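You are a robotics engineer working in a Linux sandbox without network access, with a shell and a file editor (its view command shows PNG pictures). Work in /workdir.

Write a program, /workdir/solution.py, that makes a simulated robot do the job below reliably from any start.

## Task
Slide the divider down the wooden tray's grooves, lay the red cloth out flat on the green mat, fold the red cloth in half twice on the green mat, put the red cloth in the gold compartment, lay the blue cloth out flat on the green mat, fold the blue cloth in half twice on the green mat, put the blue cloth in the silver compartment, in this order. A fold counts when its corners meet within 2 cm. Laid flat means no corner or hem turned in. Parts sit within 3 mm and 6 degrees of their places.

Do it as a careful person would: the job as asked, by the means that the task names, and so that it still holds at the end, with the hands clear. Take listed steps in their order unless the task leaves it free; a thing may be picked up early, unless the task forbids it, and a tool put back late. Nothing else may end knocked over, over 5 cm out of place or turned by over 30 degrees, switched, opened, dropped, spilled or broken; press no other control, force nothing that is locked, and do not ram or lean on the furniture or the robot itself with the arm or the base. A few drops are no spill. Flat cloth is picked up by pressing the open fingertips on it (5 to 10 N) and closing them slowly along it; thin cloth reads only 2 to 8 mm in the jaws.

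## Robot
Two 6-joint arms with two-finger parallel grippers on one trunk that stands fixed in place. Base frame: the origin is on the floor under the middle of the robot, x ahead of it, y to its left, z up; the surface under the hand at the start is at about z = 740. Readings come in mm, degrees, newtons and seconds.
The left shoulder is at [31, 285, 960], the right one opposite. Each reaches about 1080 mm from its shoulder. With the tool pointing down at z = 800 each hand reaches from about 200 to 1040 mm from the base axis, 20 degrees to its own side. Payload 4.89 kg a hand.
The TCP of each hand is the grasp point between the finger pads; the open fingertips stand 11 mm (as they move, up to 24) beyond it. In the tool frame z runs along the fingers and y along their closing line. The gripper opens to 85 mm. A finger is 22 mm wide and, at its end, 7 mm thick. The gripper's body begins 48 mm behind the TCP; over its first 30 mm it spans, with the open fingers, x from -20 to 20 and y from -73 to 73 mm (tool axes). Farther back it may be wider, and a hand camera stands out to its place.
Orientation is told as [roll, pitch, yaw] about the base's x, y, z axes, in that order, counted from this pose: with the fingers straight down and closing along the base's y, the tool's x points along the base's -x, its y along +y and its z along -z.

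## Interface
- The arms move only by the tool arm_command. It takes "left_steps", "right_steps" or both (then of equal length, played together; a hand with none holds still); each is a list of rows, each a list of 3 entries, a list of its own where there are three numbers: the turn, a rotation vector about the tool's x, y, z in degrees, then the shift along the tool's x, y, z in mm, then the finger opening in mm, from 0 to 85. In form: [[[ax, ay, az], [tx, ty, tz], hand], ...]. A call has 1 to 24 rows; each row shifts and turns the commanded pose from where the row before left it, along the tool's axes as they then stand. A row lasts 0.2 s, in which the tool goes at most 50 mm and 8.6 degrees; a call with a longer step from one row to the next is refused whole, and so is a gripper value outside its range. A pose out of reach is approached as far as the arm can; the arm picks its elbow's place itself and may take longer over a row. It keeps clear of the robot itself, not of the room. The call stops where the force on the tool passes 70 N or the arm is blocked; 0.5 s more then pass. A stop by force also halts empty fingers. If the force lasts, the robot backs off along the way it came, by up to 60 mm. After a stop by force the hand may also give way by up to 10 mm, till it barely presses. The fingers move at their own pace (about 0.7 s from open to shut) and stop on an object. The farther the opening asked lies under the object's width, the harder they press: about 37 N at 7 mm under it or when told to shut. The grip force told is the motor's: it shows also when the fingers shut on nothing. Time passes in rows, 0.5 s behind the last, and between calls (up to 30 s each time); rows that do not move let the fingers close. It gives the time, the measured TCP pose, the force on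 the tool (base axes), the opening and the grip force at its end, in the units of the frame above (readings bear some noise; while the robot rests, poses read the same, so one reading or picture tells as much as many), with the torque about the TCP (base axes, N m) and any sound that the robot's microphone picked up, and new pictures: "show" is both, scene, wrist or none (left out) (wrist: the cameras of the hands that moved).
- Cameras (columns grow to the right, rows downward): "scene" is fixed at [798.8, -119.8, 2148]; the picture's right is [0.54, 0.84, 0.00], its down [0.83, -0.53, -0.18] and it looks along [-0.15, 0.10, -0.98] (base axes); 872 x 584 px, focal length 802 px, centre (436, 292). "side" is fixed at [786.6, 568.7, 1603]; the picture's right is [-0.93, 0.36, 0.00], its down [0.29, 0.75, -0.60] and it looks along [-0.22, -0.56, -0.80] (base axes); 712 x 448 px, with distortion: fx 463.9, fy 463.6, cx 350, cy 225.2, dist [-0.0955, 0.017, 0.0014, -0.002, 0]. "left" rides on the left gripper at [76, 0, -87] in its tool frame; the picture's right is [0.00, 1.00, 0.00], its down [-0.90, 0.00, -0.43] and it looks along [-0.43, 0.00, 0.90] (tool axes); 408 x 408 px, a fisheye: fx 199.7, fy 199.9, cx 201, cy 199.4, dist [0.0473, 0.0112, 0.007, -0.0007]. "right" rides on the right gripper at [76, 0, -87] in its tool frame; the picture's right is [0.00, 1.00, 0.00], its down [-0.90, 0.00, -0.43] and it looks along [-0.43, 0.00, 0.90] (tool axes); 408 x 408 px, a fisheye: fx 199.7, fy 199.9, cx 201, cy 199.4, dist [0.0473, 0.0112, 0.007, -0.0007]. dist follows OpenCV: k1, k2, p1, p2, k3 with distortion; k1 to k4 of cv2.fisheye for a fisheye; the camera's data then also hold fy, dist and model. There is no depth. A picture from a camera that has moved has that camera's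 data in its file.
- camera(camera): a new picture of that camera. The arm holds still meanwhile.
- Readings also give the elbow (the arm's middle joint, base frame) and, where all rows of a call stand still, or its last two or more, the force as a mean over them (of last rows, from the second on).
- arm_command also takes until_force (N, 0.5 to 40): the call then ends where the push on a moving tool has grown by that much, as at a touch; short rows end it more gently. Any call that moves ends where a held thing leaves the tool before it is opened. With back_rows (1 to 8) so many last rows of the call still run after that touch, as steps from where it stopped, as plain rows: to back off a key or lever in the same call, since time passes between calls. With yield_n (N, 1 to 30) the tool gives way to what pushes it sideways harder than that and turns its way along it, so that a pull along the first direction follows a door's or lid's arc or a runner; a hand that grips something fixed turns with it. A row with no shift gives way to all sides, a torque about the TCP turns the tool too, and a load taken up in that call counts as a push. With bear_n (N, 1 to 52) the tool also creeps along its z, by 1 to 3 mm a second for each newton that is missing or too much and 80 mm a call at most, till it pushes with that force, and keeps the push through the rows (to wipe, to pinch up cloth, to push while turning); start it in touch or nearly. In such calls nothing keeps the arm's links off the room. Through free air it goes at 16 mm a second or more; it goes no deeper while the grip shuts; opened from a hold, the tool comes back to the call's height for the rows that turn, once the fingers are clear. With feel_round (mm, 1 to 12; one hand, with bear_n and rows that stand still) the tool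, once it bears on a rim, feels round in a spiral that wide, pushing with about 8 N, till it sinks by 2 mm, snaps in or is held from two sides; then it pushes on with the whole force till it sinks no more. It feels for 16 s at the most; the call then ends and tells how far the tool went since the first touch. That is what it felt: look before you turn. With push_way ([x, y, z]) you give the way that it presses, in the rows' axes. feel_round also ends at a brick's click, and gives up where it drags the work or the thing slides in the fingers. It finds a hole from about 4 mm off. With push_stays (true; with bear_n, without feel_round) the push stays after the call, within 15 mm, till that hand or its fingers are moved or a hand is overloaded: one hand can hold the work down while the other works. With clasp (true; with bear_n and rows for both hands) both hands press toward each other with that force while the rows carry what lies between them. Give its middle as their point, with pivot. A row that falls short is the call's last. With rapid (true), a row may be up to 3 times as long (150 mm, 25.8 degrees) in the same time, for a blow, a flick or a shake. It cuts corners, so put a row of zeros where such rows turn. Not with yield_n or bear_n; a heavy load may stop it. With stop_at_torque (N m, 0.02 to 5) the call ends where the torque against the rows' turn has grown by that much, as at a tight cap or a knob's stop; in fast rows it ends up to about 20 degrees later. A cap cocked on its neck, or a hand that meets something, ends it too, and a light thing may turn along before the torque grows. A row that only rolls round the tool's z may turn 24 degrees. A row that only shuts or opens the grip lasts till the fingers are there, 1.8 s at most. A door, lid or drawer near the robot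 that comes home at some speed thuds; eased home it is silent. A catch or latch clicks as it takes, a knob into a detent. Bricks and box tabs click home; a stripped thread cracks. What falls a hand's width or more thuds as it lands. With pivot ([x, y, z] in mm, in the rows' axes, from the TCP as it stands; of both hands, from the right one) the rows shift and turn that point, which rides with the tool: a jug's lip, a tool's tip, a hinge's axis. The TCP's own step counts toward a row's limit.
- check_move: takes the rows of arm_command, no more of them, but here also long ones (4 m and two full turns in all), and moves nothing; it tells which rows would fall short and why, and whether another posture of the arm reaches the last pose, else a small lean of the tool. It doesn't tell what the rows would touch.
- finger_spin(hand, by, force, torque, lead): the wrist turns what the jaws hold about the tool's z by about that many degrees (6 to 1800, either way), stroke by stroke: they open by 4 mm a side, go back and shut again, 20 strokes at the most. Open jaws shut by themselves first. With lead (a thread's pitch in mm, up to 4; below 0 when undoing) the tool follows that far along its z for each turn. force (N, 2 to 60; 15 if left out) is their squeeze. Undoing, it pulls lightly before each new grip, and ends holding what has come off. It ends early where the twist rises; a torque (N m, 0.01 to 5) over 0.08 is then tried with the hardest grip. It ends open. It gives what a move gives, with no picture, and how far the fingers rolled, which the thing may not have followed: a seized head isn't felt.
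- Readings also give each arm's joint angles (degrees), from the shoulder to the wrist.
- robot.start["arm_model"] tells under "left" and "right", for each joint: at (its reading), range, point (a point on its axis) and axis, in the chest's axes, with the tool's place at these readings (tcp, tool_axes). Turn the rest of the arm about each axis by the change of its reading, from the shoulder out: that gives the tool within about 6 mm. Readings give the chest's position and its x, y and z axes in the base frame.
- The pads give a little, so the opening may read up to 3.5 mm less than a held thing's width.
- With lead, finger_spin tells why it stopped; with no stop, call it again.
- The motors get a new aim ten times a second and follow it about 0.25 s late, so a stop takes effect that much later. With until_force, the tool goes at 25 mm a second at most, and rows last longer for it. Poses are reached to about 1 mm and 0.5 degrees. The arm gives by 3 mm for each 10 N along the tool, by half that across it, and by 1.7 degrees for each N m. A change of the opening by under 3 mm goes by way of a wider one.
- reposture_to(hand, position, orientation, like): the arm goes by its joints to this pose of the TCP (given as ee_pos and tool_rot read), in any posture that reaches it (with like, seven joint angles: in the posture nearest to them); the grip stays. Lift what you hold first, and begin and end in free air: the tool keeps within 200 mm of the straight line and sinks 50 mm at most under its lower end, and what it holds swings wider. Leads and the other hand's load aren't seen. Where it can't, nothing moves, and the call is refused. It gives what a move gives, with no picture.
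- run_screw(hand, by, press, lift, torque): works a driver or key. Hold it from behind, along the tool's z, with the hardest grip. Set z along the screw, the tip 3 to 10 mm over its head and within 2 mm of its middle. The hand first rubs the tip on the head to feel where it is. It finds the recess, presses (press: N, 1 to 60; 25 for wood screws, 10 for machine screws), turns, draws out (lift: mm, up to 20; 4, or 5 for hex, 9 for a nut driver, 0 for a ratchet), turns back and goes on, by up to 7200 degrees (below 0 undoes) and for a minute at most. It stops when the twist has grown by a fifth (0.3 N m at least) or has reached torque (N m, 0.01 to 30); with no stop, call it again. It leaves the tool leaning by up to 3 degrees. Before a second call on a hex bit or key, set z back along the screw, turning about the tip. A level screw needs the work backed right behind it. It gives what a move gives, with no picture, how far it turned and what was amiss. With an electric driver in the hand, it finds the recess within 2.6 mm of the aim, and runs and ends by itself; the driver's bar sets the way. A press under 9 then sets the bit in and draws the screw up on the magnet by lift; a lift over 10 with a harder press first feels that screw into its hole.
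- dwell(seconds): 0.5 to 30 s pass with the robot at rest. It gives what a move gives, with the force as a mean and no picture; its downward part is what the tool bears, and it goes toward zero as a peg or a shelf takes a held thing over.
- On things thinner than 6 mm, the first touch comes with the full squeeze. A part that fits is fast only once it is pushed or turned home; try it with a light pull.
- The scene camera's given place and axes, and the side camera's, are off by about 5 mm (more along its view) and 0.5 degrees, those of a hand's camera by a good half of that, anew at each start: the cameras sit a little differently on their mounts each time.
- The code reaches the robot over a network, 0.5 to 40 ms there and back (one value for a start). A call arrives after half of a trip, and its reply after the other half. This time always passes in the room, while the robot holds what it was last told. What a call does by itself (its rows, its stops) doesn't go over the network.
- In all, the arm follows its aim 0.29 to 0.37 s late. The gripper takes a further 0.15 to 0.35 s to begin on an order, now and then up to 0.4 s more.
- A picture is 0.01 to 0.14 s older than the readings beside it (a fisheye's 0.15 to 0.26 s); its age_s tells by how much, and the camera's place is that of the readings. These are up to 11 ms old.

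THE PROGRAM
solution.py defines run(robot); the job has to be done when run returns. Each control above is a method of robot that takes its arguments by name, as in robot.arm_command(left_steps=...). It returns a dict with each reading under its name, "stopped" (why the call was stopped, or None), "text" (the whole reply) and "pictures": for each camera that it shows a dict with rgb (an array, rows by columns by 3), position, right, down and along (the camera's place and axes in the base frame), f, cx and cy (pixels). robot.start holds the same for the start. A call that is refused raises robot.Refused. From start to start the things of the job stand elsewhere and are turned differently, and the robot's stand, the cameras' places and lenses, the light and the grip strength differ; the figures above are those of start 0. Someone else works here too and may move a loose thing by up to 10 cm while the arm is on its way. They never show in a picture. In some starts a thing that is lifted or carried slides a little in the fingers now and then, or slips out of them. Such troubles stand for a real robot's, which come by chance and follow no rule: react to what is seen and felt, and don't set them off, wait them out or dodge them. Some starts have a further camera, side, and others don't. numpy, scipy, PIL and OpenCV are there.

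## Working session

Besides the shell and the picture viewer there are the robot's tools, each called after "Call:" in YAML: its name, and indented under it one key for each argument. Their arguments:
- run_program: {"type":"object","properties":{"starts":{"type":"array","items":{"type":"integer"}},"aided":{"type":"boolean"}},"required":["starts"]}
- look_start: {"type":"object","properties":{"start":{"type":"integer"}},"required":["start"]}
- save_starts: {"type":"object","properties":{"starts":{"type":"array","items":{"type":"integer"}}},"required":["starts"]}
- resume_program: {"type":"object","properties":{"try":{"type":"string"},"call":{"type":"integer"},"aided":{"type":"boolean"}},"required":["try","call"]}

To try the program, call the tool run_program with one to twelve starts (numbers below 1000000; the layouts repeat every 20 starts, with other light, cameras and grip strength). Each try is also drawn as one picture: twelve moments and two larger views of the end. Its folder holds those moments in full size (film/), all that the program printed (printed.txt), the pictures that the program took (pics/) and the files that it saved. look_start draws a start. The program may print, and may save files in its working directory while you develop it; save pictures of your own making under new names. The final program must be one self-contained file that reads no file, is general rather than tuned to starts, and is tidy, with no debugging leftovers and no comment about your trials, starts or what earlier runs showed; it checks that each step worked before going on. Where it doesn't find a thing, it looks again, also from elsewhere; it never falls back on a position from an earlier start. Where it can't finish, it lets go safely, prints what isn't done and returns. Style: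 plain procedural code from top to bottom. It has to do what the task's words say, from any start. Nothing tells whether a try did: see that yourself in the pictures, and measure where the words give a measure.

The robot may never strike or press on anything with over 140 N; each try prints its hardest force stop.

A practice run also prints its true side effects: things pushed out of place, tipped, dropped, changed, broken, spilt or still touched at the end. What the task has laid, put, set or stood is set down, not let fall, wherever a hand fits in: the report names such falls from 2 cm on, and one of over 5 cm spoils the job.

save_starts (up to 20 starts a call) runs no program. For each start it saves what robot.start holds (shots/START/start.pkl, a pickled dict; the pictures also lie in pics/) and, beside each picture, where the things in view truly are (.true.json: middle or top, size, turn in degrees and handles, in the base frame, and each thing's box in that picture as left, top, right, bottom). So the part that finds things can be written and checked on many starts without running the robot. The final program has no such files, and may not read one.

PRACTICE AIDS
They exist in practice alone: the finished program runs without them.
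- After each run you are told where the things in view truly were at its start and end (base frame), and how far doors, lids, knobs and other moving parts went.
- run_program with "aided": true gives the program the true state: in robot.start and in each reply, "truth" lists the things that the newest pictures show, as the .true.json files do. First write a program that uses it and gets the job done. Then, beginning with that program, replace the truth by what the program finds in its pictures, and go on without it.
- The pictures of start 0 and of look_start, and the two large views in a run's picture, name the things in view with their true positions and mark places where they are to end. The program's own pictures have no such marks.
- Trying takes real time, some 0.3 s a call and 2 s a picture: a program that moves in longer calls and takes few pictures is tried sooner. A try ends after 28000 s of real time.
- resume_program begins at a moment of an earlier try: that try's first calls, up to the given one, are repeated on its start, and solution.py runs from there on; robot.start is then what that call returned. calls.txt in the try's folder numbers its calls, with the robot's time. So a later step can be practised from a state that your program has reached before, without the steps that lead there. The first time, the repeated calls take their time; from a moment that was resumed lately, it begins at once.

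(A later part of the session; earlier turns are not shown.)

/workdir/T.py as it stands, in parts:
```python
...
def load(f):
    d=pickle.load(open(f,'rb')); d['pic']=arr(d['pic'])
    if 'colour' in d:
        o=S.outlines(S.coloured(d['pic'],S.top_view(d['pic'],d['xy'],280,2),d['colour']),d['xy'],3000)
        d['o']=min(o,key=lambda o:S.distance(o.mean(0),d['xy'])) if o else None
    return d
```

View /workdir/pics/a.png

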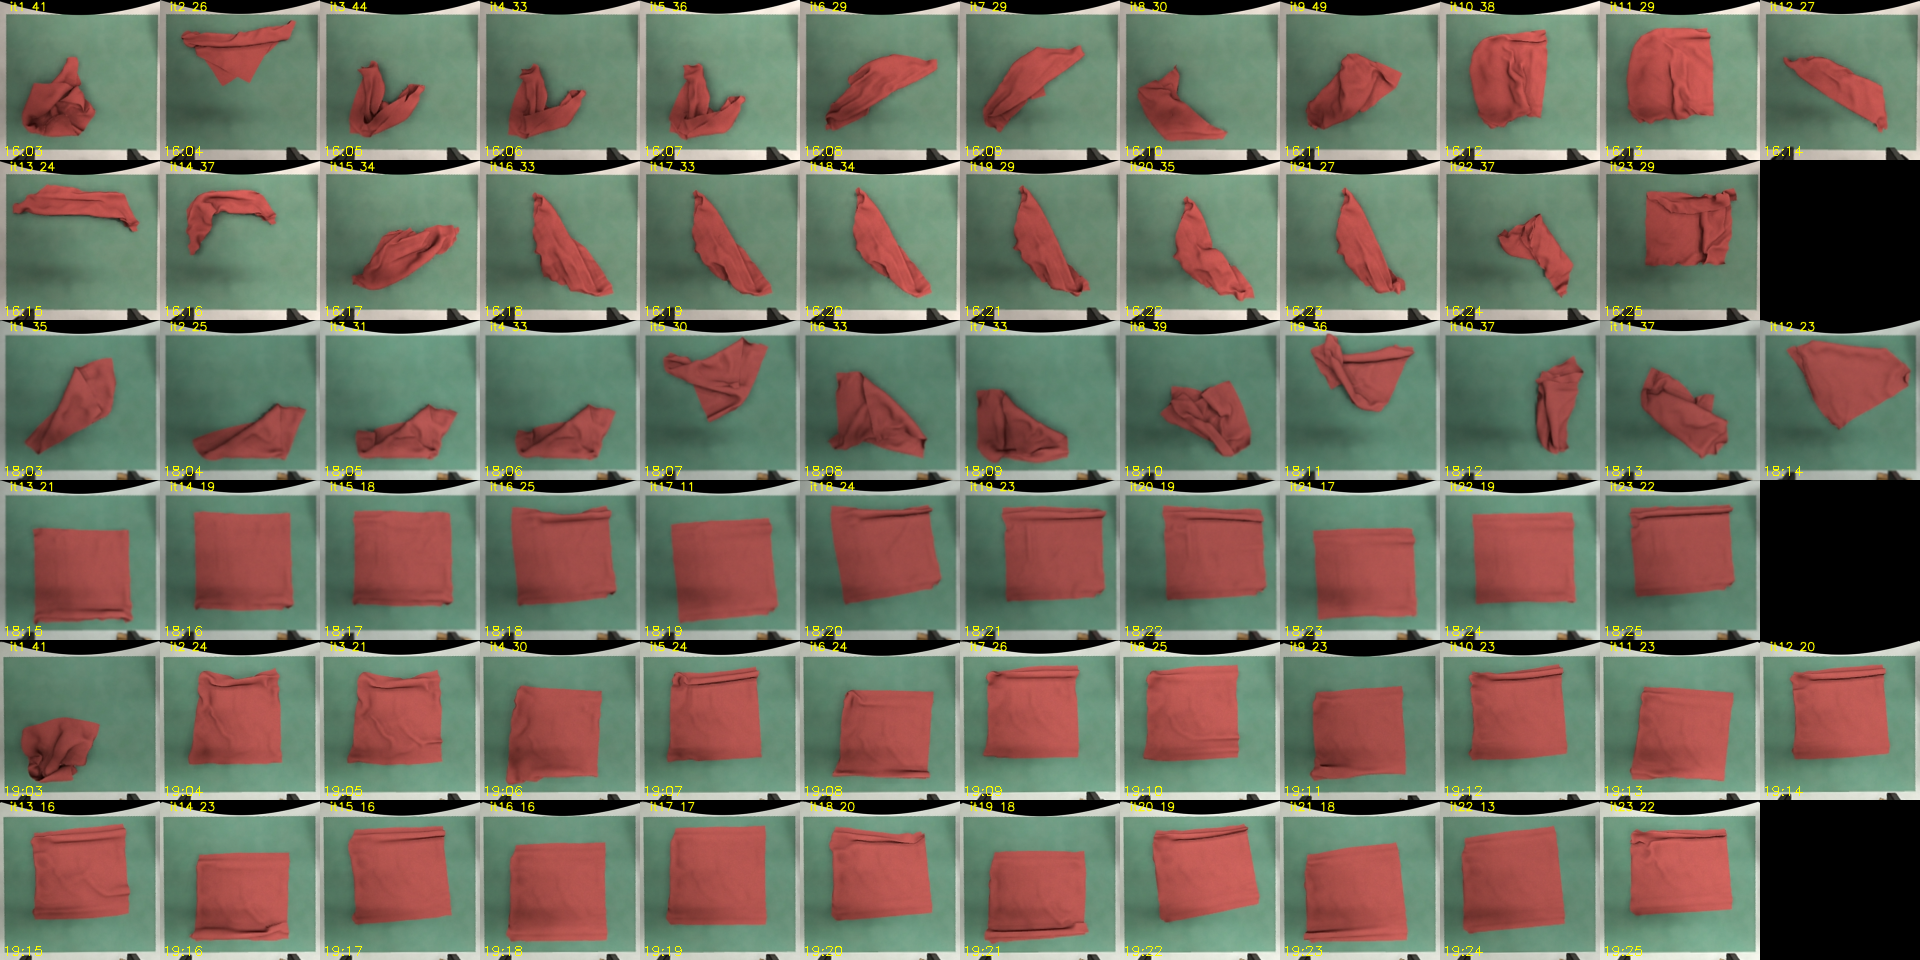

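```bash
cd /workdir; cat > cr.py <<'E'
import sys,cv2,numpy as np
# cr.py run size cols half start:n[:row:col] ...
run,size,cols,half=sys.argv[1],int(sys.argv[2]),int(sys.argv[3]),int(sys.argv[4])
ims=[]
for a in sys.argv[5:]:
    w=a.split(':'); im=cv2.imread(f'runs/{run}_start{w[0]}/v%02d.png'%int(w[1])); r,c=(280+int(w[2]),280+int(w[3])) if len(w)>2 else (280,280)
    im=im[r-half:r+half,c-half:c+half].astype(np.float32)
    g=im.sum(2); m=np.median(g); im=np.clip(im*(400/m)*(g/m)[...,None]**1.0,0,255).astype(np.uint8)
    im=cv2.resize(im,(size,size),interpolation=cv2.INTER_CUBIC); cv2.putText(im,':'.join(w[:2]),(2,size-6),0,0.55,(0,255,255),2); ims.append(im)
while len(ims)%cols: ims.append(np.zeros_like(ims[0]))
cv2.imwrite('pics/a.png',np.vstack([np.hstack(ims[i:i+cols]) for i in range(0,len(ims),cols)]))
E
python3 cr.py 012 400 4 160 18:16 18:17 18:19 18:24 19:17 19:18 19:19 19:24 11:6 11:8 11:24 13:12; grep -A1 -E "LOOK (16|17|19|24) " runs/012_start18/log.txt | grep MEAS;  grep -A1 -E "LOOK (17|18|19|24) " runs/012_start19/log.txt | grep MEAS
```

```text
 507.6 MEASURES 244.7 244.8 stray [2.0, 4.2, 3.6, 6.1] blunt [8.9, 0.9, 1.0, 1.5] askew 12.4
 523.7 MEASURES 238.5 247.7 stray [1.7, 4.0, 5.3, 1.6] blunt [4.5, 2.2, 1.2, 8.0] askew 7.9
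 569.6 MEASURES 247.6 252.1 stray [2.2, 1.6, 6.3, 6.1] blunt [2.6, 4.5, 1.5, 12.1] askew 4.3
 694.0 MEASURES 225.9 252.7 stray [1.3, 1.9, 2.9, 3.5] blunt [3.2, 0.7, 1.0, 0.7] askew 5.4
 522.0 MEASURES 236.5 241.4 stray [1.4, 10.2, 2.6, 4.6] blunt [1.2, 12.6, 2.3, 2.6] askew 5.0
 549.5 MEASURES 243.4 248.0 stray [1.7, 7.5, 1.8, 2.8] blunt [0.6, 8.9, 7.7, 2.4] askew 10.6
 563.2 MEASURES 244.0 248.8 stray [1.1, 6.7, 0.9, 2.3] blunt [0.6, 8.1, 7.2, 2.4] askew 11.6
 710.6 MEASURES 246.7 249.4 stray [2.0, 5.7, 4.9, 2.3] blunt [3.6, 6.2, 8.9, 3.3] askew 18.6
```

View /workdir/pics/a.png

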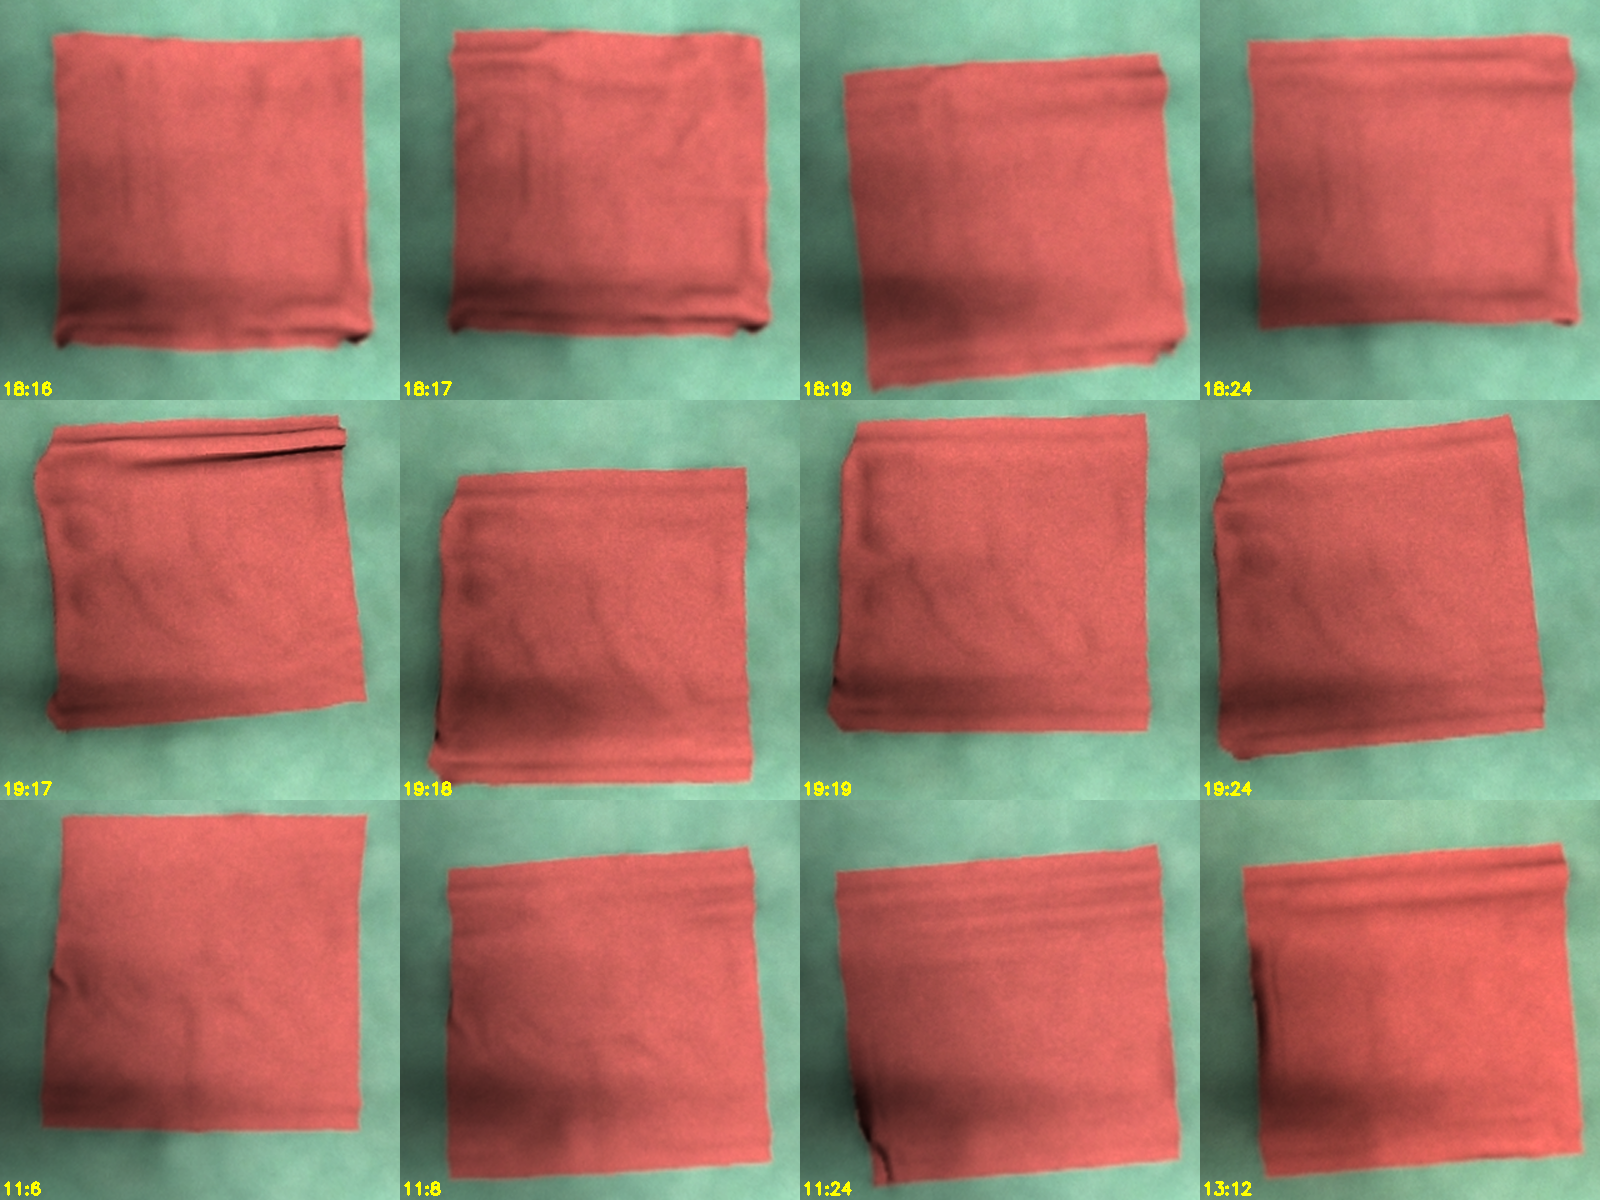

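```bash
cd /workdir; python3 - <<'E'
import pickle,glob,cv2,numpy as np
ims=[]
for f in sorted(glob.glob('runs/012_*/s*_edge.pkl')):
    d=pickle.load(open(f,'rb')); im=d['pic']['rgb'][40:340,50:350,::-1]
    ims.append(cv2.resize(im,(600,600),interpolation=cv2.INTER_CUBIC)); print(f)
cv2.imwrite('pics/a.png',np.hstack(ims))
print([t for t in d['truth'] if 'cloth' in t['name']])
s=pickle.load(open('shots/0/start.pkl','rb'))
for j in s['arm_model']['left']['joints'] if 'joints' in s['arm_model']['left'] else [s['arm_model']['left']]: print(j)
E
nproc; python3 -c "import mujoco" 2>&1 | tail -1; which gcc g++ cc; python3 -c "import numba" 2>&1 | tail -1
```

```text
runs/012_start10/s10_edge.pkl
runs/012_start13/s11_edge.pkl
runs/012_start14/s10_edge.pkl
[{'name': 'red cloth', 'centre': [619.0, 14.0, 746.0], 'corners': [[555.0, 84.0, 742.0], [558.0, -54.0, 750.0], [671.0, -51.0, 748.0], [683.0, 88.0, 747.0]], 'top_z': 760.0}, {'name': 'blue cloth', 'centre': [729.0, -291.0, 757.0], 'corners': [[659.0, -342.0, 753.0], [768.0, -377.0, 744.0], [782.0, -239.0, 744.0], [681.0, -249.0, 755.0]], 'top_z': 794.0}, {'name': 'wooden cloth tray', 'centre': [614.0, 333.0, 760.0], 'size': [176.0, 348.0, 40.0], 'yaw': -90.0, 'tilt': 0, 'foot_top_z': [740.0, 780.0]}]
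{'at': [12.1, 6.1, 0.0, 105.53, 111.63, 90.0, 12.1], 'range': [[-170.0, 170.0], [-95.0, 112.0], [0.0, 0.0], [2.0, 164.0], [-66.0, 273.0], [-170.0, 170.0], [-175.0, 175.0]], 'point': [[60.0, 420.0, 0.0], [31.1, 285.1, 0.0], [31.1, 285.1, 0.0], [102.7, 403.7, 422.6], [459.0, 327.3, 278.1], [432.4, 203.1, 278.1], [530.2, 182.1, 178.1]], 'axis': [[0.0, 0.0, -1.0], [0.2096, 0.9778, 0.0], [0.0, 0.0, 0.0], [0.2096, 0.9778, 0.0], [-0.2096, -0.9778, 0.0], [0.9778, -0.2096, -0.0001], [0.0001, 0.0001, 1.0]], 'slides': [False, False, False, False, False, False, False], 'tcp': [530.1, 182.1, 36.0], 'tool_axes': [[-1.0, 0.0, 0.0001], [0.0, 1.0, -0.0001], [-0.0001, -0.0001, -1.0]]}
2
ModuleNotFoundError: No module named 'numba'which: no gcc in (/usr/local/sbin:/usr/local/bin:/usr/sbin:/usr/bin:/sbin:/bin)
which: no g++ in (/usr/local/sbin:/usr/local/bin:/usr/sbin:/usr/bin:/sbin:/bin)
which: no cc in (/usr/local/sbin:/usr/local/bin:/usr/sbin:/usr/bin:/sbin:/bin)
```

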